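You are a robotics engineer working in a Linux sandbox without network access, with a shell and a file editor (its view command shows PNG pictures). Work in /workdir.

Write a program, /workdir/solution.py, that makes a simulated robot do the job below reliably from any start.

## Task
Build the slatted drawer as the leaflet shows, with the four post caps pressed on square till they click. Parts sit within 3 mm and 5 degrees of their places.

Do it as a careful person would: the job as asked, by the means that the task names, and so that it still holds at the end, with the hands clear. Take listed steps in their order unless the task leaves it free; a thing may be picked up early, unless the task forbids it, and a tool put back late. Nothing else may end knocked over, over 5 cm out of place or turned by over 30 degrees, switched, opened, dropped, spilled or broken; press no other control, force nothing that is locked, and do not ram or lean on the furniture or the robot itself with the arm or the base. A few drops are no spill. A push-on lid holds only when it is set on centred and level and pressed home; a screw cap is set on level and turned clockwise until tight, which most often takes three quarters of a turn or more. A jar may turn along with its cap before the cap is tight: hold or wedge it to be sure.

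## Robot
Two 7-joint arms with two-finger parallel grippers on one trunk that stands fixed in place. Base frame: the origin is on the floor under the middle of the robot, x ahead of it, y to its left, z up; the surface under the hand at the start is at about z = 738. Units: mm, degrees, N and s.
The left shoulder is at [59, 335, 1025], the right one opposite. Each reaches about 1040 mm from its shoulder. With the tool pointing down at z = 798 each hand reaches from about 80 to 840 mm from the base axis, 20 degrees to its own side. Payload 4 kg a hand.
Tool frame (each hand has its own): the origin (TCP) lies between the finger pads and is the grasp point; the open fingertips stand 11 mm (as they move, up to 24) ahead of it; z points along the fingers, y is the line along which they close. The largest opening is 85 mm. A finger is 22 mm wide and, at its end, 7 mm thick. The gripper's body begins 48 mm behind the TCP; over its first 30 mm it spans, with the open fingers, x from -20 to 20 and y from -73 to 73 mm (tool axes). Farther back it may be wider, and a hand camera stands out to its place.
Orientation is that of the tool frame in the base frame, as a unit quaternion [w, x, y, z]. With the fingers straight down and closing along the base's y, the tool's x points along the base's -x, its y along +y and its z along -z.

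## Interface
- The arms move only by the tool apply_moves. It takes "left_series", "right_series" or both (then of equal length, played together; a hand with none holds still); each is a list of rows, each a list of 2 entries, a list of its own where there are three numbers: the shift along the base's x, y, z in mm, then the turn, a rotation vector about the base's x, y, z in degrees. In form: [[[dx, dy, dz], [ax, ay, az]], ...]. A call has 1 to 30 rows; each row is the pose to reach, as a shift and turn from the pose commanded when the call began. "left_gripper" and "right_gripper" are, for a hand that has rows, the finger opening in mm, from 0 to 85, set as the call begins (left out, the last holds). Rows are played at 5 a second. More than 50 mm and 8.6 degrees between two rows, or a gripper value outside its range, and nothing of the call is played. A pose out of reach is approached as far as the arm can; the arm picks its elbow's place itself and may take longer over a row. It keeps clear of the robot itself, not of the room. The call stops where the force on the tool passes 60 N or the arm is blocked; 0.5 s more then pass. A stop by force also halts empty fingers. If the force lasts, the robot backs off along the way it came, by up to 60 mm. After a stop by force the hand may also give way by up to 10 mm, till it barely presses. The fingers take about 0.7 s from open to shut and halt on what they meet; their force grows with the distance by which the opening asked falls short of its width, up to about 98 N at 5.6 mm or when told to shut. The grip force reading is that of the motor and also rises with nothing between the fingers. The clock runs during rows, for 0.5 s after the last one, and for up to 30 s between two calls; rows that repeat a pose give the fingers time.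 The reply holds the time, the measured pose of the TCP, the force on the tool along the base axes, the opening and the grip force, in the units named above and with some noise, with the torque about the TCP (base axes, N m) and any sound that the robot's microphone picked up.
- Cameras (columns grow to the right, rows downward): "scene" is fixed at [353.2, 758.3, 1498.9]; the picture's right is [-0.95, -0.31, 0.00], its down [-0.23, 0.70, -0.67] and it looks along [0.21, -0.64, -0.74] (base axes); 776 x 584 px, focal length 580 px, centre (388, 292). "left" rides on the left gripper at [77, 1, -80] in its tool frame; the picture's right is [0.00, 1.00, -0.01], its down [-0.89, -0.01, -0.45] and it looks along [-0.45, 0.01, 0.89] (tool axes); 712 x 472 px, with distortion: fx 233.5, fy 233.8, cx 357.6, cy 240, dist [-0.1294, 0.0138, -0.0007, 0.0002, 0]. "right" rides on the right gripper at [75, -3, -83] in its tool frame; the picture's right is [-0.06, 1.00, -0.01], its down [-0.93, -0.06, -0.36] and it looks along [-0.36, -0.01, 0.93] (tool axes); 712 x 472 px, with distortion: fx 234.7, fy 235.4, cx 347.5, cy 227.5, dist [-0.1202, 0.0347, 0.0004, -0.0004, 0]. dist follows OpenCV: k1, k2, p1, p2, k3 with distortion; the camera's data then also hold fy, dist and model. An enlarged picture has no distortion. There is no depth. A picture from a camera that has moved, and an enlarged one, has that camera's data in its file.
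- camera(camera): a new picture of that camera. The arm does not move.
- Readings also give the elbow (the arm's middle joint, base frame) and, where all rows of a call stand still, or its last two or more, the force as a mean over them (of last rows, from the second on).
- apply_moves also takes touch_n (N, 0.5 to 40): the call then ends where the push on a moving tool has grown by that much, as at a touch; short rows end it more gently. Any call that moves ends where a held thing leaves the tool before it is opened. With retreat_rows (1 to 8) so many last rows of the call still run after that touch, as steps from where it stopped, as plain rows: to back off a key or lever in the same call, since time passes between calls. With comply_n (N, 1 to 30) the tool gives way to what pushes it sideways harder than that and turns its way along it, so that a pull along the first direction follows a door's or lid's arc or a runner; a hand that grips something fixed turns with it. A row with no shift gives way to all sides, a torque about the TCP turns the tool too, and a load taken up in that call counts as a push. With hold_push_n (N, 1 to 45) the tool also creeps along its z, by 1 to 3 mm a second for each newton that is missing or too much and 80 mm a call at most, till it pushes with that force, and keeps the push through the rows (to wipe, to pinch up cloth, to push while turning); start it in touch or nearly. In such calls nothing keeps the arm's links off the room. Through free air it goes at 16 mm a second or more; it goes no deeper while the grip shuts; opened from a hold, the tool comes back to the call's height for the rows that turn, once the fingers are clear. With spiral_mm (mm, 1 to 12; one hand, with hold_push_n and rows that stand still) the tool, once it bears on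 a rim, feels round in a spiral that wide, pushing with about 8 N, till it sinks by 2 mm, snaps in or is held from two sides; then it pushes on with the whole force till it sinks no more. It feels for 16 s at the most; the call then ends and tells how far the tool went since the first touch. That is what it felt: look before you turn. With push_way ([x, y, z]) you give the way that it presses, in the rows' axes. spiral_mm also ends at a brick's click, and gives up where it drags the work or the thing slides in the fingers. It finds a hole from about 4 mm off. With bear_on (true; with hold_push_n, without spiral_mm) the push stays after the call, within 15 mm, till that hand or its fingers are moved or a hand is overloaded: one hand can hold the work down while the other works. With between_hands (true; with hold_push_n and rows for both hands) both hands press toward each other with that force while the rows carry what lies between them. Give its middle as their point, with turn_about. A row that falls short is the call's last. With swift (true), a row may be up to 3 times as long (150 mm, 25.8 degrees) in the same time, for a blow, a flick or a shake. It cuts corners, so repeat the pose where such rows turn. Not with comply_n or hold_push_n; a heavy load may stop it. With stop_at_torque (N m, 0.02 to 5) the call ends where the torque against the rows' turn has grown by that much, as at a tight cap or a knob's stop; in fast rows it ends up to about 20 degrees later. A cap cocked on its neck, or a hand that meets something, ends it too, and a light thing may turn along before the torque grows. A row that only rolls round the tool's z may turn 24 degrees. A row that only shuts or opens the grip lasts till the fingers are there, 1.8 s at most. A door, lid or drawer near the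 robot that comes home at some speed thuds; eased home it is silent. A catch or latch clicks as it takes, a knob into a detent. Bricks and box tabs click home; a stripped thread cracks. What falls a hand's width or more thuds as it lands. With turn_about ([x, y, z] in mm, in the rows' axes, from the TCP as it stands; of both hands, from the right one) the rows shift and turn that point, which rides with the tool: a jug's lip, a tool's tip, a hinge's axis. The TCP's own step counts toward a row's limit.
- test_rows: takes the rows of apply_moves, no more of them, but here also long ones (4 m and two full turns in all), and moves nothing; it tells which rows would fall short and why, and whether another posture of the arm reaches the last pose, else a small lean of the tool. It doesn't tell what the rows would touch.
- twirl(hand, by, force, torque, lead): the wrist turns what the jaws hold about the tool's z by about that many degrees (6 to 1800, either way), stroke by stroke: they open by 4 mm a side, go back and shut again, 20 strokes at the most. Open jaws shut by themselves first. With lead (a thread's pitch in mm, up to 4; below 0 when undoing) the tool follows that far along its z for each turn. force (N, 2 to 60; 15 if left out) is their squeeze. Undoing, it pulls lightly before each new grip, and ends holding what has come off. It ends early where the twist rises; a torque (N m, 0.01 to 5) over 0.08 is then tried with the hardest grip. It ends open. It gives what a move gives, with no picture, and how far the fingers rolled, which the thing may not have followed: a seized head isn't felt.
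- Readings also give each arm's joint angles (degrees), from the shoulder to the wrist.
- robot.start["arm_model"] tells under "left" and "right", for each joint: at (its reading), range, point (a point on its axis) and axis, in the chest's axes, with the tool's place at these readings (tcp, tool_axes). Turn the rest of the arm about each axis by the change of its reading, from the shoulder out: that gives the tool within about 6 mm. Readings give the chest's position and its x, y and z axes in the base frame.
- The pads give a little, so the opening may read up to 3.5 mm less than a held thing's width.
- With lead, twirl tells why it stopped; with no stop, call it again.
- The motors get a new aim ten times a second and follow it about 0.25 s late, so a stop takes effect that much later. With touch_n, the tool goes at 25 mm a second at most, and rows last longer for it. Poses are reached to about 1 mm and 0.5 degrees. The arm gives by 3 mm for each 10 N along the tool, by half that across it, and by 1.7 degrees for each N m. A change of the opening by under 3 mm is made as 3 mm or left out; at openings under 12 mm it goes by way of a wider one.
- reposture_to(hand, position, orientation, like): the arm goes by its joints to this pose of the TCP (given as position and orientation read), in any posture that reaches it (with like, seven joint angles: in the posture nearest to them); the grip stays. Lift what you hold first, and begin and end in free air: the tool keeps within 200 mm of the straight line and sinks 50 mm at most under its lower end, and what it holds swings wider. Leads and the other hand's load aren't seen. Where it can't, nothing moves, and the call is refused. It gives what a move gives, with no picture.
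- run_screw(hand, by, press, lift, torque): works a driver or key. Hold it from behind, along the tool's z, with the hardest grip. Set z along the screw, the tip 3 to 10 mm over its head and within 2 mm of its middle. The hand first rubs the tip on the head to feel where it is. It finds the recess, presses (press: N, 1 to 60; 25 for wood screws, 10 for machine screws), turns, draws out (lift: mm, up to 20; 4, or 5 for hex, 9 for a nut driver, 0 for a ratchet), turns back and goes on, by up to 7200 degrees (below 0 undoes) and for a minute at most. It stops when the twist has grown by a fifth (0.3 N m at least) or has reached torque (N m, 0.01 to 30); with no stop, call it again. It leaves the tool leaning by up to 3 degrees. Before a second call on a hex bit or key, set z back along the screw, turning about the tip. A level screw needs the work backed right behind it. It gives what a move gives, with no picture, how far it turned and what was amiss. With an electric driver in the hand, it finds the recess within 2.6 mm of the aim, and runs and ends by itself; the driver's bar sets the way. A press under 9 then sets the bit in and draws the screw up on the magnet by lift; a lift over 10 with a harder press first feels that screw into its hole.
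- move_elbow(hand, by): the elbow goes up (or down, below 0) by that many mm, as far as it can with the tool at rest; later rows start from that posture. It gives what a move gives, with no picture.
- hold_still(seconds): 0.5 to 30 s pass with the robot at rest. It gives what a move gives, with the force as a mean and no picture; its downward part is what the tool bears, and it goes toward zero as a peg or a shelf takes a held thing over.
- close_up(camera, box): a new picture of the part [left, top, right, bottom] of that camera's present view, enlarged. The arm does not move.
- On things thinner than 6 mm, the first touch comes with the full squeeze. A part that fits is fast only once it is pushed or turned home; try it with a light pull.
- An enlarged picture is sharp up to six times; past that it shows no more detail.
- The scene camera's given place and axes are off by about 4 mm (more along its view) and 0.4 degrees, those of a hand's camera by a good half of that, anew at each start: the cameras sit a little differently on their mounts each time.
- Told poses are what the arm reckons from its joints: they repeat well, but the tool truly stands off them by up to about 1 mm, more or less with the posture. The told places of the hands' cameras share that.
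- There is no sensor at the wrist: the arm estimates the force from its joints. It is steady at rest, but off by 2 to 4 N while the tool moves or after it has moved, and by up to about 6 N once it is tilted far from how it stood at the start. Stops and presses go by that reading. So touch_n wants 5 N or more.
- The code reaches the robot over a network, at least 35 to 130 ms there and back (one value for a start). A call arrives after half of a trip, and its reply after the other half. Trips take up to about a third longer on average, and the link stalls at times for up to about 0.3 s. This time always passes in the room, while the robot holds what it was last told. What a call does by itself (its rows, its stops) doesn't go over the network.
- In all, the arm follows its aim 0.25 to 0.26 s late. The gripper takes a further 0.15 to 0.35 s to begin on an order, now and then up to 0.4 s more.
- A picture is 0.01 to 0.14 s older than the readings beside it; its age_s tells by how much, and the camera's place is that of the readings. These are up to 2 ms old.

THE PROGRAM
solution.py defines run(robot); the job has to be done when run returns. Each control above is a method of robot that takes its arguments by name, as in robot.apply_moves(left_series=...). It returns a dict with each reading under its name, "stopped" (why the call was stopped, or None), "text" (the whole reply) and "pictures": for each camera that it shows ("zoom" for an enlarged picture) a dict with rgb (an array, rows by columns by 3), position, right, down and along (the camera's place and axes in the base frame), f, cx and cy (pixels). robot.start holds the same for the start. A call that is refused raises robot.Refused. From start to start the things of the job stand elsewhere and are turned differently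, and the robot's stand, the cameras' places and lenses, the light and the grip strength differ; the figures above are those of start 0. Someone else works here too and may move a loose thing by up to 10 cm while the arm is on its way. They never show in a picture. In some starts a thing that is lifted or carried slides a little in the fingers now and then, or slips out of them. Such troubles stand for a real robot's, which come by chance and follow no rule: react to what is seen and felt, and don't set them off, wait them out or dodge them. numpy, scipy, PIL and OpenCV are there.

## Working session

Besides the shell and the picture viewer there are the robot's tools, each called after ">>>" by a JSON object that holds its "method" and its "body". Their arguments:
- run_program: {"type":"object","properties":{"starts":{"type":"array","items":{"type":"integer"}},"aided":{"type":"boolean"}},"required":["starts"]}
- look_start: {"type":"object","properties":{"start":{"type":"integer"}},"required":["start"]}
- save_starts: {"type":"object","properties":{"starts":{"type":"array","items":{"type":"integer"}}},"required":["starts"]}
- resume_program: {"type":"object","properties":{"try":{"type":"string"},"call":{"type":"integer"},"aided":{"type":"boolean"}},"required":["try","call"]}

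Start 0 reads:
t: 0.0
left_position: [496.7, 220.4, 1039.7]
left_orientation: [0.0, 0.0, 1.0, 0.0]
left_ft_force: [0.0, 0.0, 0.0]
left_moment: [0.0, 0.0, 0.0]
left_finger_gap: 85.1
left_grasp_force: 0.2
left_joint angles: [-14.8, 26.1, -44.9, 81.9, 18.4, 79.5, 149.5]
left_elbow: [232.9, 382.9, 1404.9]
right_position: [506.3, -197.3, 981.4]
right_orientation: [0.0, 0.0, 1.0, 0.0]
right_ft_force: [0.0, 0.0, 0.0]
right_moment: [0.0, 0.0, 0.0]
right_finger_gap: 85.1
right_grasp_force: 0.0
right_joint angles: [-13.4, 32.5, -48.7, 86.2, 25.1, 72.6, 141.6]
right_elbow: [274.1, -389.1, 1381.8]
chest position: [0.1, 0.2, 1024.8]
chest axes: [[1.0, -0.0002, 0.0], [0.0002, 1.0, 0.0], [0.0, 0.0, 1.0]]
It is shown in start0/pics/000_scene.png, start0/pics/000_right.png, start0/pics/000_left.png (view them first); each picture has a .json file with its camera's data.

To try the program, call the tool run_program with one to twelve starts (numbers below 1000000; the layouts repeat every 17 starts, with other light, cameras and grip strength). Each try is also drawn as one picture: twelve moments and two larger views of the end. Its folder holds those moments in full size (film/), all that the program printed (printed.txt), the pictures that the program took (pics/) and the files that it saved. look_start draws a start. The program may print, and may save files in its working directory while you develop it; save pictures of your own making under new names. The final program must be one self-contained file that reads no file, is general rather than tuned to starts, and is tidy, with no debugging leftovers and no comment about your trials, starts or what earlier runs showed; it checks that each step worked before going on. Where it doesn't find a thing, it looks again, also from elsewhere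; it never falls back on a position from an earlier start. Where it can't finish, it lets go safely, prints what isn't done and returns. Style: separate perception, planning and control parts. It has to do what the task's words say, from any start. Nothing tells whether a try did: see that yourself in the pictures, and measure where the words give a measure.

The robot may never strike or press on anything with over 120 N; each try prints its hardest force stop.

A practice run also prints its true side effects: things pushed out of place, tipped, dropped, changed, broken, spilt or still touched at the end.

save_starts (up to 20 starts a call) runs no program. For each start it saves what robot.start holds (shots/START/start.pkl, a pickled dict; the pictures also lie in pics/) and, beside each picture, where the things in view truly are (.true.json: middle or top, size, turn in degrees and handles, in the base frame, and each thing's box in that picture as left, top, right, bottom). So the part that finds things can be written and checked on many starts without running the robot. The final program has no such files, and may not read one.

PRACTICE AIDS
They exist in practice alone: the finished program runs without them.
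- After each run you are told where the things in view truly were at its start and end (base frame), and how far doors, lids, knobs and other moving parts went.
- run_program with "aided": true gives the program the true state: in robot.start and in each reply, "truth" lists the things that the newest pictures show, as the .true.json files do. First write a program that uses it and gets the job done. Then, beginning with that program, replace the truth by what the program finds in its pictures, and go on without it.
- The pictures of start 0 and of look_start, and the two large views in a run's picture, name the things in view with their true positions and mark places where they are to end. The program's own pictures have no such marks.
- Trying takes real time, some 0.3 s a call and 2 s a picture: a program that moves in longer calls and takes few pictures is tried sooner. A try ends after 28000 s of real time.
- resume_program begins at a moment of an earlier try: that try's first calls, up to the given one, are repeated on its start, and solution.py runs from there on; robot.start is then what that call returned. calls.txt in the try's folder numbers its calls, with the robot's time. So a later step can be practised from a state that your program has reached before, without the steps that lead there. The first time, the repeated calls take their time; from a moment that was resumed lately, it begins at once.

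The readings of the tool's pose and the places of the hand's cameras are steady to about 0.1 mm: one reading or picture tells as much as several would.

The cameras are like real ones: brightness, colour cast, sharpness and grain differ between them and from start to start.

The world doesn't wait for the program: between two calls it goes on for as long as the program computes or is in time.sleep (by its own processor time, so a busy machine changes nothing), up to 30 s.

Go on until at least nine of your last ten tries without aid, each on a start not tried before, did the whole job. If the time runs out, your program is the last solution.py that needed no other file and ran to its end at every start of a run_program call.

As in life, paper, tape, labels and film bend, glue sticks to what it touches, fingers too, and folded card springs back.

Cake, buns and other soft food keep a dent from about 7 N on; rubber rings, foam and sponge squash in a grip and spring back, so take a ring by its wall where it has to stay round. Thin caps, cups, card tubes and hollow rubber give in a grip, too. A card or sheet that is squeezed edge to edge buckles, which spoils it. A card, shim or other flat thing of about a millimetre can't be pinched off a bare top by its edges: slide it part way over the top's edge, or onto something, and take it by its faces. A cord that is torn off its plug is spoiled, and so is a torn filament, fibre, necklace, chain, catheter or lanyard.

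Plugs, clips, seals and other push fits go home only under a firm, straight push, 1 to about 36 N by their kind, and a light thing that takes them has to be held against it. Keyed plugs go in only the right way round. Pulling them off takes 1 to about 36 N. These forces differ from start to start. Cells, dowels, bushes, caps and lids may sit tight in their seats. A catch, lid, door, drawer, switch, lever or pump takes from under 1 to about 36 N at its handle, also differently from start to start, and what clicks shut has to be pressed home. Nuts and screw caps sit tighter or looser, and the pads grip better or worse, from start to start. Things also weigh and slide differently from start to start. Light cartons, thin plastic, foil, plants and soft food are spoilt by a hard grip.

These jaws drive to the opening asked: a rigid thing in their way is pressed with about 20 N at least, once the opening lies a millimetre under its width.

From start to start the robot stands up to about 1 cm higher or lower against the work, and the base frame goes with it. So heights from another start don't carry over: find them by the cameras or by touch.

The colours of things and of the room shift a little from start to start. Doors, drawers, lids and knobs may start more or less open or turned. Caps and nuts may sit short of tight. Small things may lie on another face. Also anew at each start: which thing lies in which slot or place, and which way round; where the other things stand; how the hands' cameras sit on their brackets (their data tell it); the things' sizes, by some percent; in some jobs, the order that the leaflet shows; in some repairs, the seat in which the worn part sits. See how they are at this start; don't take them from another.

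```bash
cd /workdir; ls -laR . | head -50; cat start0/pics/*.json; nproc; python3 -V; python3 -c "import cv2, scipy, numpy; print(cv2.__version__, scipy.__version__, numpy.__version__)"
```

```text
.:
total 16
drwxr-xr-x  4 agent agent 4096 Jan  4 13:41 .
drwxr-xr-x 22 root  root  4096 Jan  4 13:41 ..
drwxr-xr-x  2 agent agent 4096 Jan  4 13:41 pics
drwxr-xr-x  3 agent agent 4096 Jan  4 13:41 start0

./pics:
total 8
drwxr-xr-x 2 agent agent 4096 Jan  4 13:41 .
drwxr-xr-x 4 agent agent 4096 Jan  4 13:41 ..

./start0:
total 12
drwxr-xr-x 3 agent agent 4096 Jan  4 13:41 .
drwxr-xr-x 4 agent agent 4096 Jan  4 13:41 ..
drwxr-xr-x 2 agent agent 4096 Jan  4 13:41 pics

./start0/pics:
total 1616
drwxr-xr-x 2 agent agent   4096 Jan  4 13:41 .
drwxr-xr-x 3 agent agent   4096 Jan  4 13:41 ..
-rw-r--r-- 1 agent agent    274 Jan  1  1970 000_left.json
-rw-r--r-- 1 agent agent 429092 Jan  1  1970 000_left.png
-rw-r--r-- 1 agent agent    275 Jan  1  1970 000_right.json
-rw-r--r-- 1 agent agent 478355 Jan  1  1970 000_right.png
-rw-r--r-- 1 agent agent    197 Jan  1  1970 000_scene.json
-rw-r--r-- 1 agent agent 722013 Jan  1  1970 000_scene.png
{"position": [418.6, 219.5, 1119.3], "right": [0.0005, 0.9999, 0.0156], "down": [0.8934, -0.0074, 0.4493], "along": [0.4493, 0.0137, -0.8932], "f": 233.5, "cx": 357.6, "cy": 240.0, "fy": 233.8, "dist": [-0.1294, 0.0138, -0.0007, 0.0002, 0], "model": "radial", "age_s": 0.03}{"position": [431.4, -199.7, 1064.0], "right": [0.0635, 0.998, 0.0117], "down": [0.9309, -0.0634, 0.3598], "along": [0.3598, -0.012, -0.9329], "f": 234.7, "cx": 347.5, "cy": 227.5, "fy": 235.4, "dist": [-0.1202, 0.0347, 0.0004, -0.0004, 0], "model": "radial", "age_s": 0.038}{"position": [353.2, 758.3, 1498.9], "right": [-0.9505, -0.3108, 0.0], "down": [-0.2297, 0.7025, -0.6735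], "along": [0.2093, -0.6402, -0.7392], "f": 580.1, "cx": 388.0, "cy": 292.0, "age_s": 0.124}2
Python 3.13.15
4.12.0 1.16.1 2.3.5
```

View /workdir/start0/pics/000_scene.png

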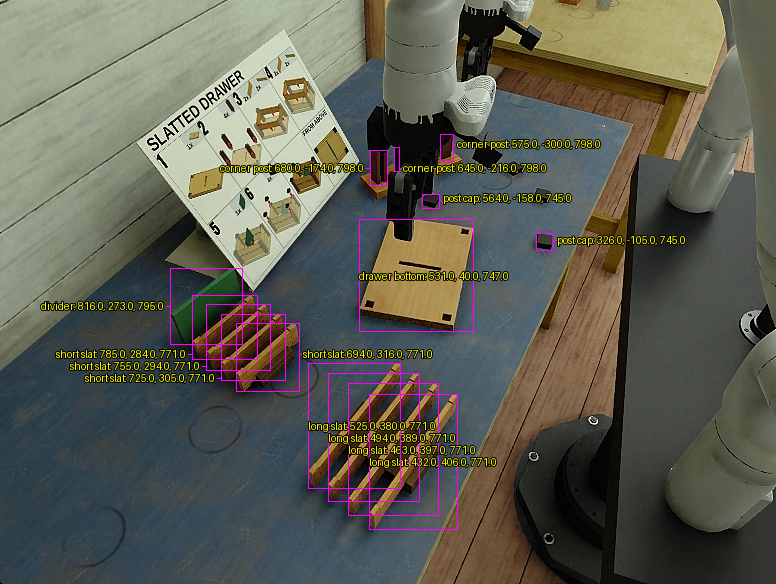

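View /workdir/start0/pics/000_right.png

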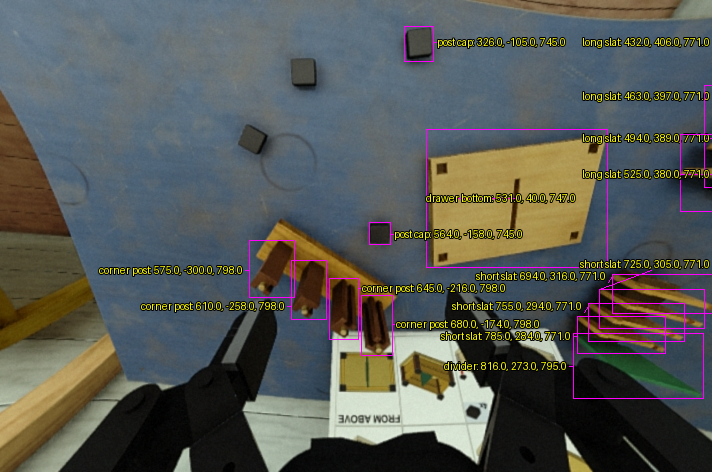

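View /workdir/start0/pics/000_left.png

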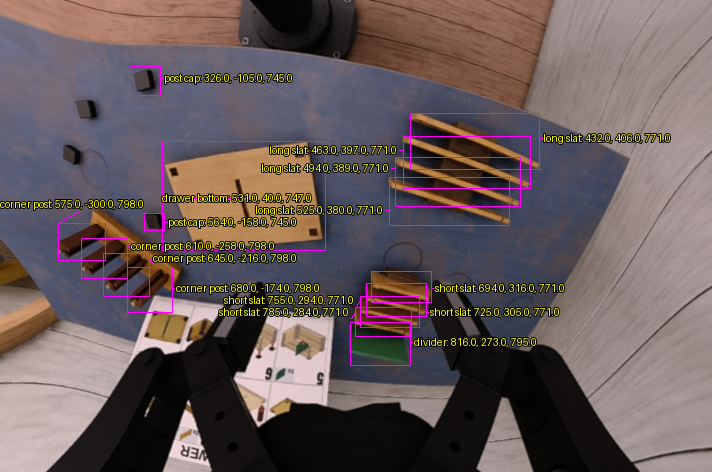

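>>> {"method": "save_starts", "body": {"starts": [0,1,2,3,4,5,6,7,8,9,10,11,12,13,14,15,16]}}

```text
shots/0: start.pkl, pics/000_scene.true.json, pics/000_right.true.json, pics/000_left.true.json
shots/1: start.pkl, pics/000_scene.true.json, pics/000_right.true.json, pics/000_left.true.json
shots/2: start.pkl, pics/000_scene.true.json, pics/000_right.true.json, pics/000_left.true.json
shots/3: start.pkl, pics/000_scene.true.json, pics/000_right.true.json, pics/000_left.true.json
shots/4: start.pkl, pics/000_scene.true.json, pics/000_right.true.json, pics/000_left.true.json
shots/5: start.pkl, pics/000_scene.true.json, pics/000_right.true.json, pics/000_left.true.json
shots/6: start.pkl, pics/000_scene.true.json, pics/000_right.true.json, pics/000_left.true.json
shots/7: start.pkl, pics/000_scene.true.json, pics/000_right.true.json, pics/000_left.true.json
shots/8: start.pkl, pics/000_scene.true.json, pics/000_right.true.json, pics/000_left.true.json
shots/9: start.pkl, pics/000_scene.true.json, pics/000_right.true.json, pics/000_left.true.json
shots/10: start.pkl, pics/000_scene.true.json, pics/000_right.true.json, pics/000_left.true.json
shots/11: start.pkl, pics/000_scene.true.json, pics/000_right.true.json, pics/000_left.true.json
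shots/12: start.pkl, pics/000_scene.true.json, pics/000_right.true.json, pics/000_left.true.json
shots/13: start.pkl, pics/000_scene.true.json, pics/000_right.true.json, pics/000_left.true.json
shots/14: start.pkl, pics/000_scene.true.json, pics/000_right.true.json, pics/000_left.true.json
shots/15: start.pkl, pics/000_scene.true.json, pics/000_right.true.json, pics/000_left.true.json
shots/16: start.pkl, pics/000_scene.true.json, pics/000_right.true.json, pics/000_left.true.json
```

```bash
cd /workdir; ls -R shots | head -30; cat shots/0/pics/*scene.true.json; python3 -c "
import pickle
d=pickle.load(open('shots/0/start.pkl','rb'))
for k,v in d.items():
    if k!='pictures': print(k,v)
print({k:{a:b for a,b in v.items() if a!='rgb'} for k,v in d['pictures'].items()})
"
```

```text
shots:
0
1
10
11
12
13
14
15
16
2
3
4
5
6
7
8
9

shots/0:
pics
start.pkl

shots/0/pics:
000_left.json
000_left.png
000_left.true.json
000_right.json
000_right.png
000_right.true.json
{"time_s": 0.0, "things": [{"name": "drawer bottom", "centre": [531.0, 40.0, 747.0], "size": [246.0, 161.0, 17.0], "yaw": -85.0, "tilt": 0, "foot_top_z": [738.0, 756.0], "box": [359, 219, 473, 331]}, {"name": "corner post", "centre": [680.0, -174.0, 798.0], "size": [25.0, 25.0, 107.0], "yaw": 140.0, "tilt": 0, "foot_top_z": [744.0, 851.0], "box": [370, 150, 387, 185]}, {"name": "corner post", "centre": [645.0, -216.0, 798.0], "size": [25.0, 25.0, 107.0], "yaw": 44.0, "tilt": 0, "foot_top_z": [744.0, 851.0], "box": [394, 147, 399, 171]}, {"name": "corner post", "centre": [610.0, -258.0, 798.0], "size": [25.0, 25.0, 107.0], "yaw": -40.0, "tilt": 0, "foot_top_z": [744.0, 851.0]}, {"name": "corner post", "centre": [575.0, -300.0, 798.0], "size": [25.0, 25.0, 107.0], "yaw": -42.0, "tilt": 0, "foot_top_z": [744.0, 851.0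], "box": [440, 134, 453, 160]}, {"name": "long slat", "centre": [432.0, 406.0, 771.0], "size": [205.0, 8.0, 43.0], "yaw": 74.0, "tilt": 0, "foot_top_z": [750.0, 793.0], "box": [369, 394, 457, 529]}, {"name": "long slat", "centre": [463.0, 397.0, 771.0], "size": [205.0, 8.0, 43.0], "yaw": 74.0, "tilt": 0, "foot_top_z": [750.0, 793.0], "box": [348, 383, 438, 515]}, {"name": "long slat", "centre": [494.0, 389.0, 771.0], "size": [205.0, 8.0, 43.0], "yaw": 74.0, "tilt": 0, "foot_top_z": [750.0, 793.0], "box": [328, 373, 419, 501]}, {"name": "long slat", "centre": [525.0, 380.0, 771.0], "size": [205.0, 8.0, 43.0], "yaw": 74.0, "tilt": 0, "foot_top_z": [750.0, 793.0], "box": [308, 363, 400, 488]}, {"name": "short slat", "centre": [694.0, 316.0, 771.0], "size": [120.0, 8.0, 43.0], "yaw": 71.0, "tilt": 0, "foot_top_z": [750.0, 793.0], "box": [236, 323, 299, 391]}, {"name": "short slat", "centre": [725.0, 305.0, 771.0], "size": [120.0, 8.0, 43.0], "yaw": 71.0, "tilt": 0, "foot_top_z": [750.0, 793.0], "box": [221, 314, 285, 380]}, {"name": "short slat", "centre": [755.0, 294.0, 771.0], "size": [120.0, 8.0, 43.0], "yaw": 71.0, "tilt": 0, "foot_top_z": [750.0, 793.0], "box": [206, 304, 270, 370]}, {"name": "short slat", "centre": [785.0, 284.0, 771.0], "size": [120.0, 8.0, 43.0], "yaw": 71.0, "tilt": 0, "foot_top_z": [750.0, 793.0], "box": [192, 295, 257, 359]}, {"name": "divider", "centre": [816.0, 273.0, 795.0], "size": [122.0, 8.0, 82.0], "yaw": 71.0, "tilt": 0, "foot_top_z": [754.0, 836.0], "box": [170, 268, 242, 344]}, {"name": "post cap", "centre": [564.0, -158.0, 745.0], "size": [28.0, 28.0, 13.0], "yaw": -4.0, "tilt": 0, "foot_top_z": [739.0, 752.0], "box": [422, 194, 439, 208]}, {"name": "post cap", "centre": [326.0, -105.0, 745.0], "size": [28.0, 28.0, 13.0], "yaw": 94.0,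 "tilt": 0, "foot_top_z": [739.0, 752.0], "box": [536, 233, 553, 250]}]}stopped None
text t: 0.0
left_position: [496.7, 220.4, 1039.7]
left_orientation: [0.0, 0.0, 1.0, 0.0]
left_ft_force: [0.0, 0.0, 0.0]
left_moment: [0.0, 0.0, 0.0]
left_finger_gap: 85.1
left_grasp_force: 0.2
left_joint angles: [-14.8, 26.1, -44.9, 81.9, 18.4, 79.5, 149.5]
left_elbow: [232.9, 382.9, 1404.9]
right_position: [506.3, -197.3, 981.4]
right_orientation: [0.0, 0.0, 1.0, 0.0]
right_ft_force: [0.0, 0.0, 0.0]
right_moment: [0.0, 0.0, 0.0]
right_finger_gap: 85.1
right_grasp_force: 0.0
right_joint angles: [-13.4, 32.5, -48.7, 86.2, 25.1, 72.6, 141.6]
right_elbow: [274.1, -389.1, 1381.8]
chest position: [0.1, 0.2, 1024.8]
chest axes: [[1.0, -0.0002, 0.0], [0.0002, 1.0, 0.0], [0.0, 0.0, 1.0]]
t 0.0
left_position [496.7, 220.4, 1039.7]
left_orientation [0.0, 0.0, 1.0, 0.0]
left_ft_force [0.0, 0.0, 0.0]
left_moment [0.0, 0.0, 0.0]
left_finger_gap 85.1
left_grasp_force 0.2
left_joint angles [-14.8, 26.1, -44.9, 81.9, 18.4, 79.5, 149.5]
left_elbow [232.9, 382.9, 1404.9]
right_position [506.3, -197.3, 981.4]
right_orientation [0.0, 0.0, 1.0, 0.0]
right_ft_force [0.0, 0.0, 0.0]
right_moment [0.0, 0.0, 0.0]
right_finger_gap 85.1
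right_grasp_force 0.0
right_joint angles [-13.4, 32.5, -48.7, 86.2, 25.1, 72.6, 141.6]
right_elbow [274.1, -389.1, 1381.8]
chest position [0.1, 0.2, 1024.8]
chest axes [[1.0, -0.0002, 0.0], [0.0002, 1.0, 0.0], [0.0, 0.0, 1.0]]
arm_model {'left': {'at': [-14.82, 26.1, -44.92, 81.89, 18.38, 79.53, 149.51], 'range': [[-175.0, 175.0], [-126.0, 126.0], [-175.0, 175.0], [2.0, 145.0], [-175.0, 175.0], [-117.0, 117.0], [-175.0, 175.0]], 'point': [[60.0, 330.0, -128.4], [58.6, 335.2, 0.0], [146.5, 365.0, 188.9], [233.2, 383.3, 379.8], [407.1, 273.9, 343.9], [496.7, 220.9, 324.7], [496.6, 220.6, 157.2]], 'axis': [[0.0, 0.0, -1.0], [-0.2557, 0.9668, 0.0], [0.4253, 0.1125, 0.898], [0.432, 0.8467, -0.3107], [0.8473, -0.499, -0.1817], [0.5074, 0.8617, -0.0006], [-0.0003, -0.0005, -1.0]], 'slides': [False, False, False, False, False, False, False], 'tcp': [496.5, 220.6, 15.2], 'tool_axes': [[-1.0, -0.0001, 0.0003], [-0.0001, 1.0, -0.0005], [-0.0003, -0.0005, -1.0]]}, 'right': {'at': [-13.4, 32.54, -48.75, 86.23, 25.07, 72.62, 141.57], 'range': [[-175.0, 175.0], [-126.0, 126.0], [-175.0, 175.0], [2.0, 145.0], [-175.0, 175.0], [-117.0, 117.0], [-175.0, 175.0]], 'point': [[60.0, -330.0, -128.4], [58.8, -335.2, 0.0], [167.4, -367.7, 177.4], [274.5, -388.9, 357.3], [427.4, -260.2, 297.7], [506.5, -197.3, 266.0], [506.4, -197.1, 98.6]], 'axis': [[0.0, 0.0, 1.0], [0.2317, 0.9728, 0.0], [-0.5232, 0.1246, -0.843], [-0.4637, 0.7883, 0.4044], [-0.7478, -0.593, 0.2985], [-0.6213, 0.7835, -0.0001], [-0.0003, -0.0001, 1.0]], 'slides': [False, False, False, False, False, False, False], 'tcp': [506.5, -197.1, -43.5], 'tool_axes': [[-1.0, 0.0003, -0.0003], [0.0003, 1.0, 0.0001], [0.0003, 0.0001, -1.0]]}}
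{'scene': {'position': array([ 353.2,  758.3, 1498.9]), 'right': array([-0.9505, -0.3108,  0.    ]), 'down': array([-0.2297,  0.7025, -0.6735]), 'along': array([ 0.2093, -0.6402, -0.7392]), 'f': 580.1, 'cx': 388.0, 'cy': 292.0, 'age_s': 0.124}, 'right': {'position': array([ 431.4, -199.7, 1064. ]), 'right': array([0.0635, 0.998 , 0.0117]), 'down': array([ 0.9309, -0.0634,  0.3598]), 'along': array([ 0.3598, -0.012 , -0.9329]), 'f': 234.7, 'cx': 347.5, 'cy': 227.5, 'fy': 235.4, 'dist': array([-0.1202,  0.0347,  0.0004, -0.0004,  0.    ]), 'model': 'radial', 'age_s': 0.038}, 'left': {'position': array([ 418.6,  219.5, 1119.3]), 'right': array([5.000e-04, 9.999e-01, 1.560e-02]), 'down': array([ 0.8934, -0.0074,  0.4493]), 'along': array([ 0.4493,  0.0137, -0.8932]), 'f': 233.5, 'cx': 357.6, 'cy': 240.0, 'fy': 233.8, 'dist': array([-0.1294,  0.0138, -0.0007,  0.0002,  0.    ]), 'model': 'radial', 'age_s': 0.03}}
```

```bash
cd /workdir; mkdir -p dev; cat > dev/sheet.py <<'E'
import pickle,numpy as np,cv2,json
from PIL import Image
for name,rng in (('a',range(0,9)),('b',range(9,17))):
    ims=[]
    for i in rng:
        d=pickle.load(open(f'shots/{i}/start.pkl','rb'))
        im=np.ascontiguousarray(d['pictures']['scene']['rgb']).copy()
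        cv2.putText(im,str(i),(10,40),0,1.4,(255,0,0),3)
        ims.append(cv2.resize(im,(620,467),interpolation=cv2.INTER_AREA))
    while len(ims)<9: ims.append(ims[0]*0)
    Image.fromarray(np.vstack([np.hstack(ims[k:k+3]) for k in (0,3,6)])).save(f'dev/sheet_{name}.jpg',quality=90)
for i in range(17):
    th={}
    for c in ('scene','left','right'):
        for t in json.load(open(f'shots/{i}/pics/000_{c}.true.json'))['things']:
            th[(t['name'],tuple(t['centre']))]=t
    d=pickle.load(open(f'shots/{i}/start.pkl','rb'))
    print('==',i,d['left_position'],d['right_position'],d['pictures']['scene']['position'],d['pictures']['left']['f'],d['pictures']['right']['f'])
    names={}
    for (n,c),t in th.items(): names.setdefault(n,[]).append(t)
    for n,l in names.items():
        print('  ',n,[int(x) for x in l[0]['size']],[int(x) for x in l[0]['foot_top_z']],' '.join(f"({t['centre'][0]:.0f},{t['centre'][1]:.0f},{t['yaw']:.0f}{',T%d'%t['tilt'] if t['tilt'] else ''})" for t in (l if 'slat' not in n else [l[0],l[-1]])))
E
python3 dev/sheet.py
```

```text
== 0 [496.7, 220.4, 1039.7] [506.3, -197.3, 981.4] [ 353.2  758.3 1498.9] 233.5 234.7
   drawer bottom [246, 161, 17] [738, 756] (531,40,-85)
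   corner post [25, 25, 107] [744, 851] (680,-174,140) (645,-216,44) (610,-258,-40) (575,-300,-42)
   long slat [205, 8, 43] [750, 793] (432,406,74) (525,380,74)
   short slat [120, 8, 43] [750, 793] (694,316,71) (785,284,71)
   divider [122, 8, 82] [754, 836] (816,273,71)
   post cap [28, 28, 13] [739, 752] (564,-158,-4) (326,-105,94)
== 1 [434.2, 399.7, 1080.1] [455.5, -65.1, 1074.9] [ 382.5 -572.8 1332.4] 254.9 240.3
   drawer bottom [244, 160, 17] [737, 754] (581,165,-70)
   corner post [24, 24, 106] [743, 848] (488,8,11) (498,-46,-164) (508,-99,7) (518,-153,99)
   long slat [203, 8, 42] [748, 791] (383,415,104) (475,438,-76)
   short slat [119, 8, 42] [748, 791] (598,427,96) (693,436,96)
   divider [121, 8, 82] [752, 834] (726,426,96)
   post cap [28, 28, 13] [737, 750] (423,184,-98) (607,-162,21)
== 2 [404.8, 478.8, 1085.5] [372.6, 51.8, 978.8] [ 445.5 -632.4 1393. ] 245.9 217.1
   drawer bottom [278, 182, 19] [735, 754] (443,229,-73)
   corner post [28, 28, 120] [741, 862] (592,51,178) (594,-11,6) (597,-73,2) (599,-135,92)
   long slat [232, 9, 48] [748, 796] (313,510,89) (422,509,89)
   short slat [136, 9, 48] [748, 796] (542,537,-47) (621,613,134)
   divider [138, 9, 93] [752, 845] (647,638,134)
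   post cap [32, 32, 15] [735, 750] (660,174,105) (747,-44,-153)
== 3 [412.1, 204.0, 1090.4] [412.4, -203.5, 1077.1] [ 356.6 -937.3 1641. ] 219.6 216.5
   drawer bottom [263, 172, 18] [747, 765] (597,38,5)
   corner post [26, 26, 114] [753, 867] (621,-107,10) (626,-166,-86) (630,-224,-171) (635,-283,8)
   long slat [219, 8, 46] [759, 805] (414,276,95) (517,284,95)
   short slat [128, 8, 46] [759, 805] (587,333,89) (691,329,88)
   divider [131, 8, 88] [763, 851] (725,328,88)
   post cap [30, 30, 14] [747, 761] (515,-159,58) (769,-247,49)
== 4 [454.1, 70.4, 1028.3] [463.7, -283.2, 1076.2] [  65.2 -109.8 1798.2] 201.5 212.0
   drawer bottom [275, 180, 19] [743, 762] (390,-53,-92)
   corner post [28, 28, 119] [749, 868] (492,-258,-13) (478,-318,-103) (464,-377,171) (449,-437,-16)
   long slat [229, 8, 48] [755, 803] (319,236,85) (427,226,85)
   short slat [134, 8, 48] [755, 803] (519,246,82) (626,230,82)
   divider [137, 8, 92] [760, 852] (661,225,82)
   post cap [32, 32, 15] [743, 758] (302,-359,94) (257,-265,-178)
== 5 [537.5, 463.6, 1016.9] [451.8, -82.6, 1044.9] [ 132.2  819.9 1462.3] 237.4 231.8
   drawer bottom [257, 168, 18] [730, 748] (519,167,-83)
   corner post [26, 26, 111] [736, 848] (518,-40,4) (522,-97,-80) (526,-155,-82) (530,-212,7)
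   long slat [214, 8, 45] [742, 787] (354,484,74) (451,457,74)
   short slat [125, 8, 45] [742, 787] (555,473,85) (656,467,86)
   divider [128, 8, 86] [746, 832] (689,465,86)
   post cap [30, 30, 14] [730, 744] (513,-294,-134) (682,111,-88)
== 6 [524.1, 143.6, 1011.3] [480.9, -252.6, 1026.0] [  53.3  634.4 1919.3] 201.7 162.9
   drawer bottom [249, 163, 17] [749, 766] (582,-73,170)
   corner post [25, 25, 108] [755, 863] (490,-246,-32) (461,-293,-122) (431,-340,-116) (402,-387,-126)
   long slat [208, 8, 43] [760, 803] (375,209,78) (476,210,78)
   short slat [121, 8, 43] [760, 803] (590,227,105) (685,252,105)
   divider [124, 8, 83] [764, 848] (716,261,105)
   post cap [29, 29, 13] [749, 762] (301,-437,-114) (318,-77,-170)
== 7 [487.6, 240.5, 1038.6] [499.5, -214.7, 1042.2] [-167.  -270.7 1456.2] 231.7 194.0
   drawer bottom [244, 160, 17] [744, 761] (564,72,97)
   corner post [24, 24, 106] [750, 856] (568,-106,-7) (558,-159,-101) (547,-213,-103) (537,-266,-105)
   long slat [204, 8, 42] [755, 798] (483,373,68) (572,337,68)
   short slat [119, 8, 42] [755, 798] (676,318,-66) (763,357,114)
   divider [121, 8, 82] [759, 841] (792,371,-66)
   post cap [28, 28, 13] [744, 757] (411,-118,-154) (327,-92,-93)
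== 8 [496.5, 220.6, 992.8] [450.3, -91.2, 1051.8] [ 330.1 -700.2 1526. ] 226.6 195.4
   drawer bottom [263, 172, 18] [731, 749] (435,106,-180)
   corner post [26, 26, 114] [737, 851] (478,-82,40) (516,-127,135) (554,-172,37) (591,-217,134)
   long slat [219, 8, 46] [743, 789] (308,368,66) (403,327,66)
   short slat [128, 8, 46] [743, 789] (515,356,68) (610,317,68)
   divider [131, 8, 88] [747, 835] (642,304,68)
   post cap [30, 30, 14] [731, 745] (407,-115,-108) (313,-217,-90)
== 9 [492.0, 230.8, 994.1] [510.2, -186.6, 1041.4] [ 205.1 -740.4 1433.4] 222.8 242.6
   drawer bottom [253, 165, 18] [737, 755] (572,83,-96)
   corner post [25, 25, 109] [743, 853] (604,-214,127) (637,-259,34) (670,-305,121) (704,-351,132)
   long slat [211, 8, 44] [749, 793] (409,439,81) (508,424,81)
   short slat [123, 8, 44] [749, 793] (612,401,77) (709,379,77)
   divider [126, 8, 85] [753, 838] (741,372,77)
   post cap [29, 29, 14] [737, 751] (678,-19,-102) (440,-238,63)
== 10 [422.7, 181.8, 1081.6] [433.3, -153.7, 1050.4] [ 413.  -700.4 1577.7] 203.8 218.9
   drawer bottom [244, 160, 17] [738, 755] (583,39,-102)
   corner post [24, 24, 106] [743, 849] (639,-201,-20) (625,-254,-15) (611,-306,159) (596,-359,-111)
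   long slat [203, 8, 42] [749, 791] (382,342,82) (477,329,82)
   short slat [119, 8, 42] [749, 791] (600,335,97) (695,346,97)
   divider [121, 8, 82] [753, 834] (727,350,97)
   post cap [28, 28, 13] [738, 751] (434,76,-145) (739,-440,173)
== 11 [486.8, 475.7, 1085.5] [374.9, 28.5, 1047.4] [ 273.9 -432.8 1477.3] 250.5 200.5
   drawer bottom [262, 171, 18] [747, 766] (535,277,4)
   corner post [26, 26, 113] [754, 867] (704,62,-116) (682,7,66) (660,-47,-22) (638,-101,68)
   long slat [218, 8, 45] [760, 805] (287,513,88) (390,509,88)
   short slat [127, 8, 45] [760, 805] (534,452,106) (633,480,106)
   divider [130, 8, 88] [764, 851] (665,490,106)
   post cap [30, 30, 14] [748, 762] (360,83,159) (415,-148,89)
== 12 [467.7, 277.0, 1086.8] [447.1, -107.6, 1080.9] [ -63.3 -768.2 1066.7] 218.7 235.6
   drawer bottom [252, 165, 17] [741, 758] (448,116,-5)
   corner post [25, 25, 109] [747, 856] (532,-189,-10) (522,-245,-100) (512,-300,-106) (502,-355,83)
   long slat [210, 8, 44] [753, 796] (426,353,115) (515,395,115)
   short slat [123, 8, 44] [753, 796] (613,349,105) (708,374,105)
   divider [125, 8, 84] [757, 841] (740,383,105)
   post cap [29, 29, 14] [741, 755] (512,-436,-17) (403,-69,-146)
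== 13 [486.6, 242.7, 1045.9] [482.2, -251.0, 990.2] [1.0000e+00 8.5890e+02 2.2249e+03] 229.4 223.0
   drawer bottom [247, 162, 17] [749, 767] (593,-23,71)
   corner post [25, 25, 107] [755, 862] (566,-225,-27) (544,-276,162) (522,-326,-20) (500,-377,152)
   long slat [206, 8, 43] [761, 804] (507,300,78) (602,280,78)
   short slat [120, 8, 43] [761, 804] (732,251,-101) (827,232,79)
   divider [123, 8, 83] [765, 847] (859,226,79)
   post cap [29, 29, 13] [749, 763] (658,-217,-154) (487,-449,-122)
== 14 [476.6, 260.9, 1030.1] [437.2, -142.0, 1069.8] [ 214.6 -629.1 1415.5] 233.2 219.6
   drawer bottom [242, 158, 17] [731, 748] (553,96,-108)
   corner post [24, 24, 105] [737, 842] (598,-159,137) (566,-202,-127) (533,-246,141) (501,-289,-37)
   long slat [201, 7, 42] [743, 784] (347,337,104) (439,360,104)
   short slat [118, 7, 42] [743, 784] (543,326,-80) (636,341,100)
   divider [120, 7, 81] [746, 827] (670,330,101)
   post cap [28, 28, 13] [731, 744] (388,154,-131) (416,-326,125)
== 15 [443.7, 121.6, 1043.9] [467.3, -277.7, 1066.8] [ 609.   605.7 1489. ] 323.5 247.4
   drawer bottom [275, 180, 19] [736, 755] (596,-92,-2)
   corner post [27, 27, 119] [742, 861] (555,-307,-93) (552,-368,-93) (549,-429,-3) (546,-491,88)
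   long slat [229, 8, 48] [748, 796] (504,216,66) (603,173,66)
   short slat [134, 8, 48] [748, 796] (645,107,82) (751,91,82)
   divider [136, 8, 92] [753, 844] (787,86,82)
   post cap [32, 32, 15] [736, 750] (736,-411,-162) (544,-573,56)
== 16 [480.4, 254.3, 1030.3] [429.0, -165.1, 1075.9] [  46.4 -962.6 1590.3] 225.4 216.2
   drawer bottom [275, 180, 19] [743, 762] (526,36,-95)
   corner post [28, 28, 119] [749, 868] (545,-175,-14) (527,-234,-112) (510,-293,-112) (492,-352,160)
   long slat [229, 8, 48] [755, 803] (409,344,86) (517,338,86)
   short slat [134, 8, 48] [755, 803] (570,287,83) (677,274,83)
   divider [137, 8, 92] [760, 852] (712,270,83)
   post cap [32, 32, 15] [743, 757] (328,-95,-98) (322,26,57)
```

View /workdir/dev/sheet_a.jpg

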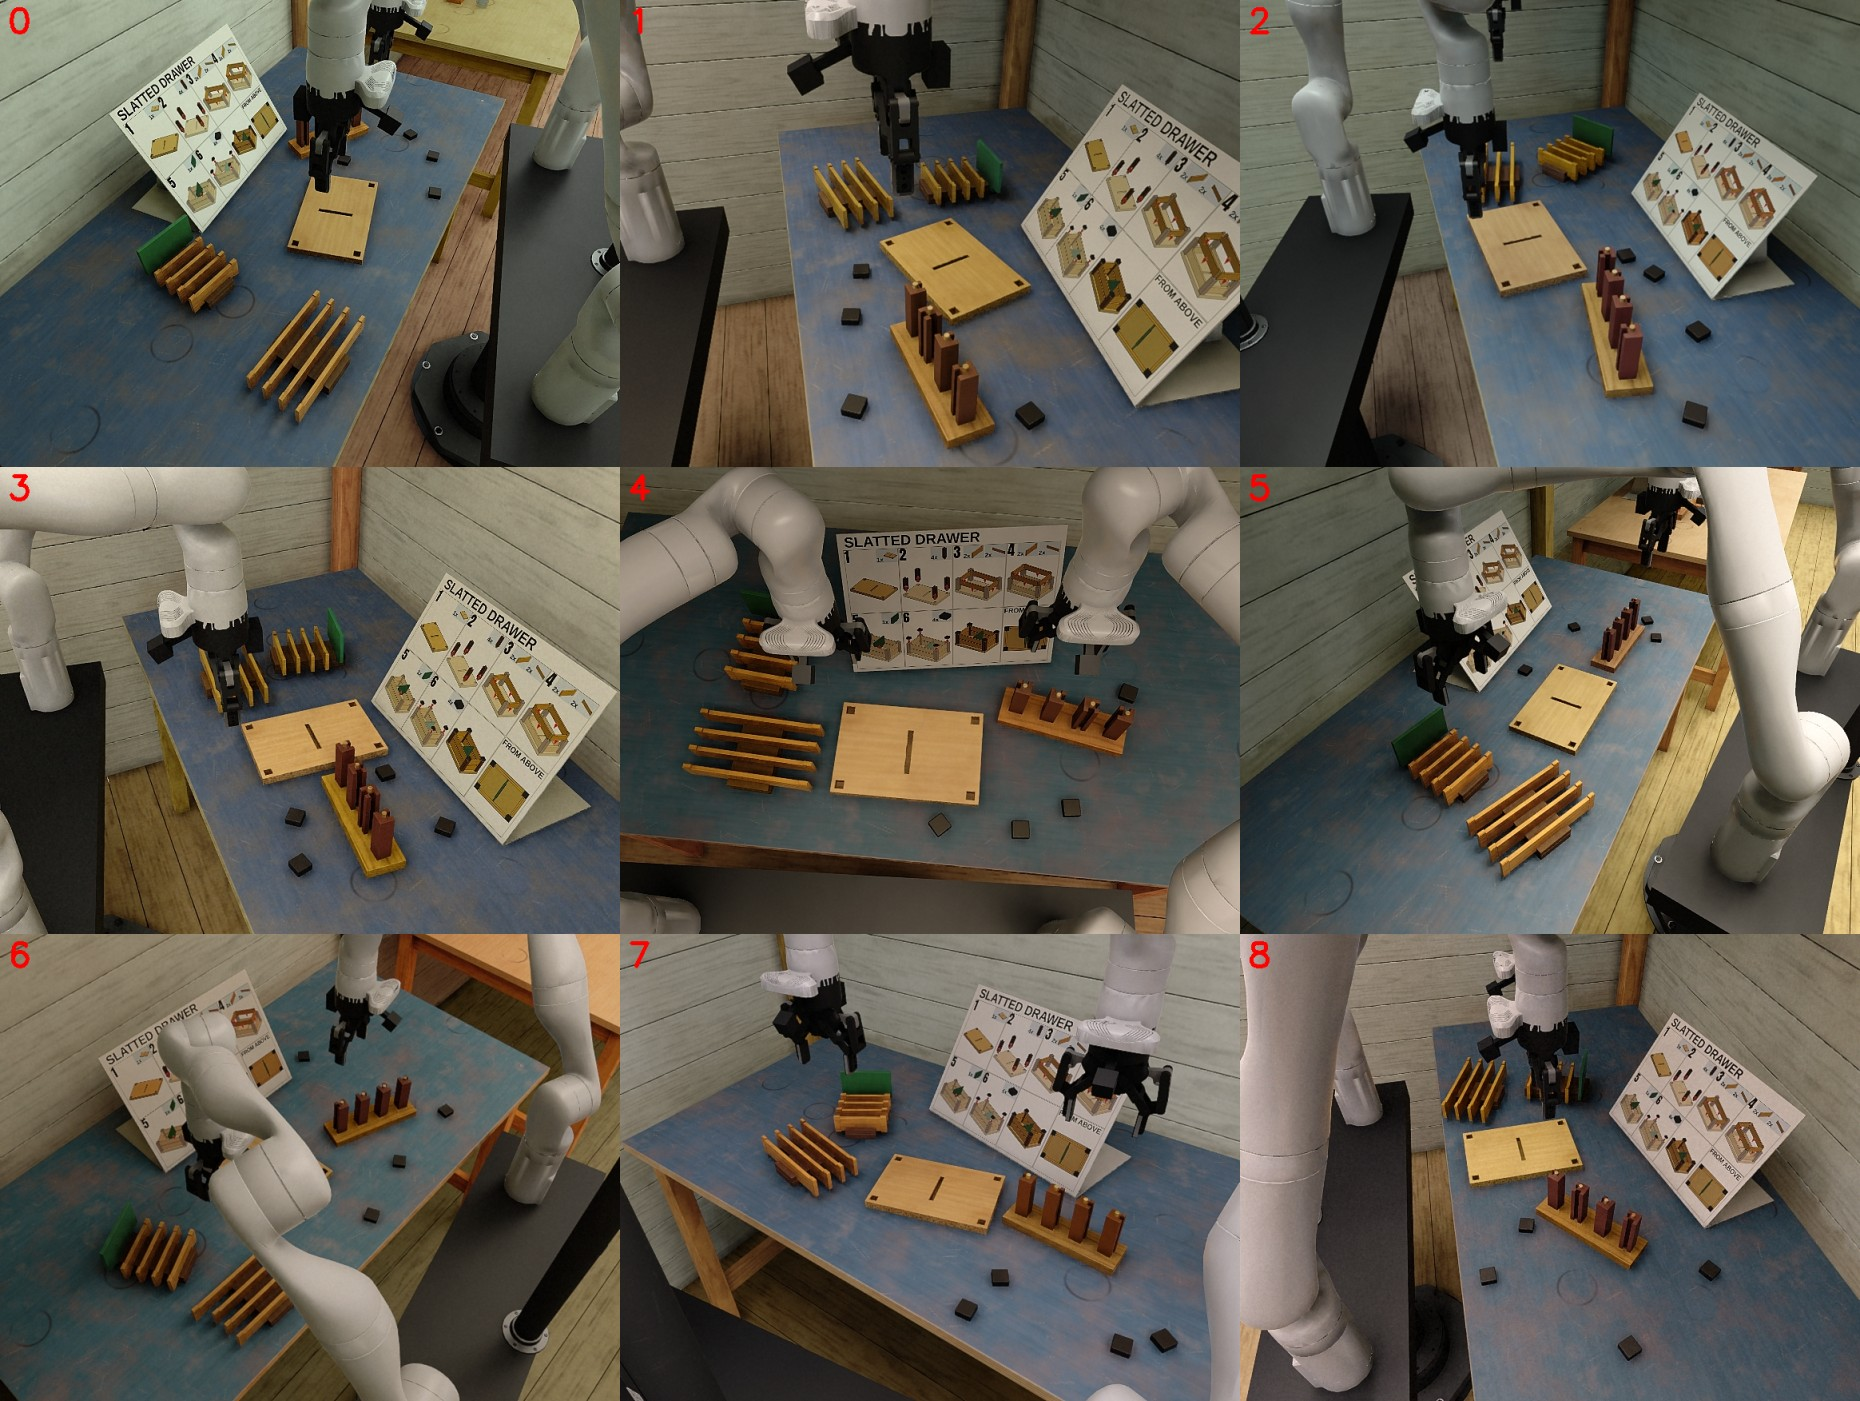

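View /workdir/dev/sheet_b.jpg

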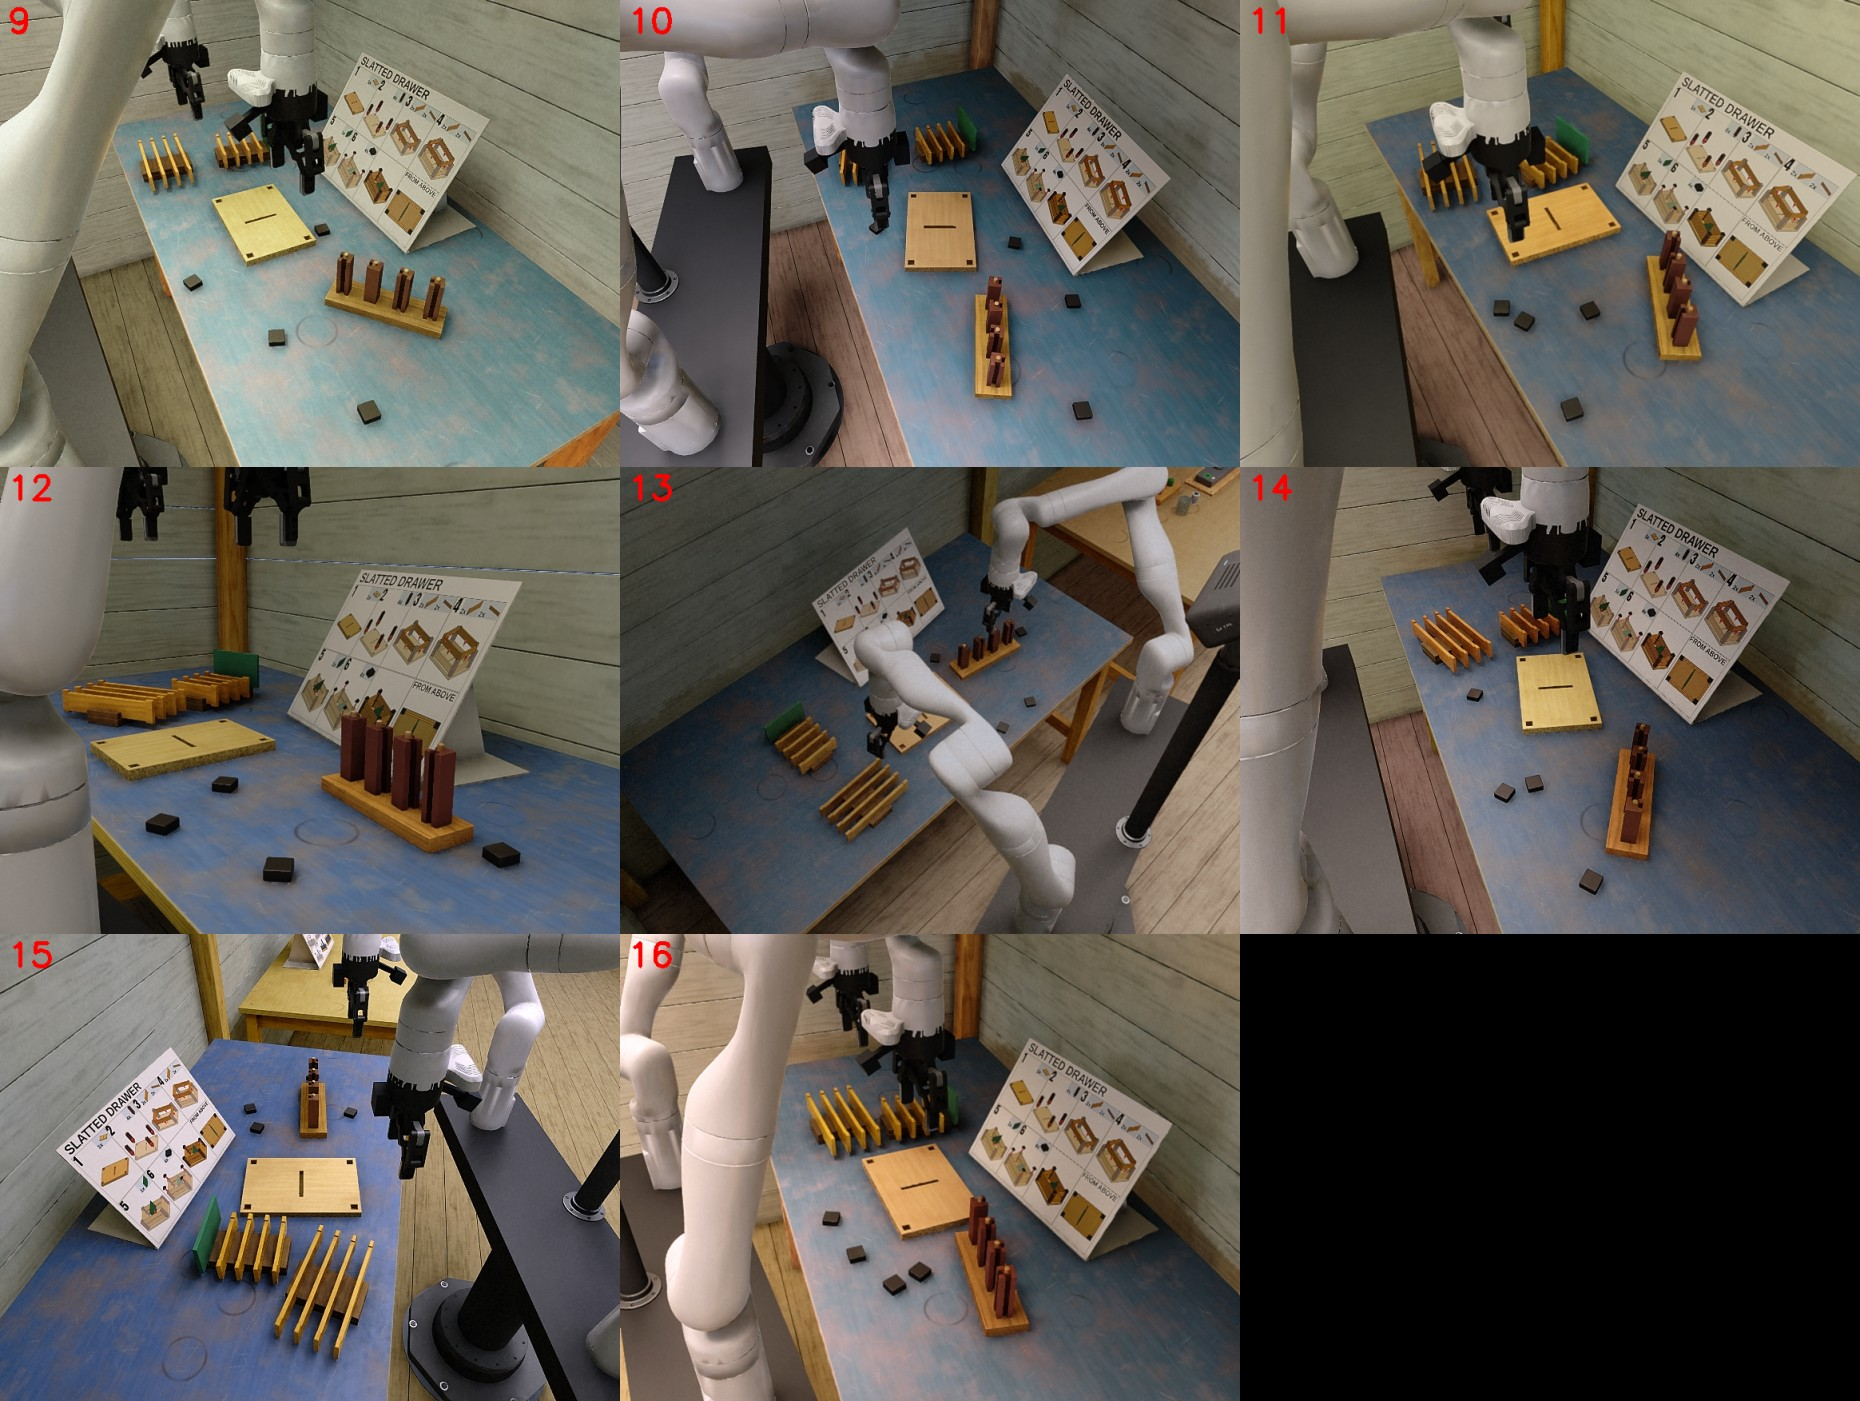

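```bash
cd /workdir; cat > solution.py <<'E'
import numpy as np, pickle
from PIL import Image
def run(robot):
    s=robot.start
    print([m for m in dir(robot) if not m.startswith('_')])
    p=s['pictures']['scene']['position']
    if abs(p[1])<300:
        boxes=[(275,80,415,185),(415,75,555,180),(280,160,420,265),(415,155,555,260),(250,280,470,445),(470,240,650,375)]
    else:
        boxes=[(390,290,610,500),(70,210,330,340),(180,360,380,540),(210,220,330,310),(75,240,225,330),(480,320,580,395)]
    for i,b in enumerate(boxes):
        r=robot.close_up(camera='scene',box=list(b))
        z=r['pictures']['zoom']
        print({k:v for k,v in z.items() if k!='rgb'}, z['rgb'].shape, r.keys())
        print(r['text'])
    print(s.get('truth'))
E
```

```text
(no output)
```

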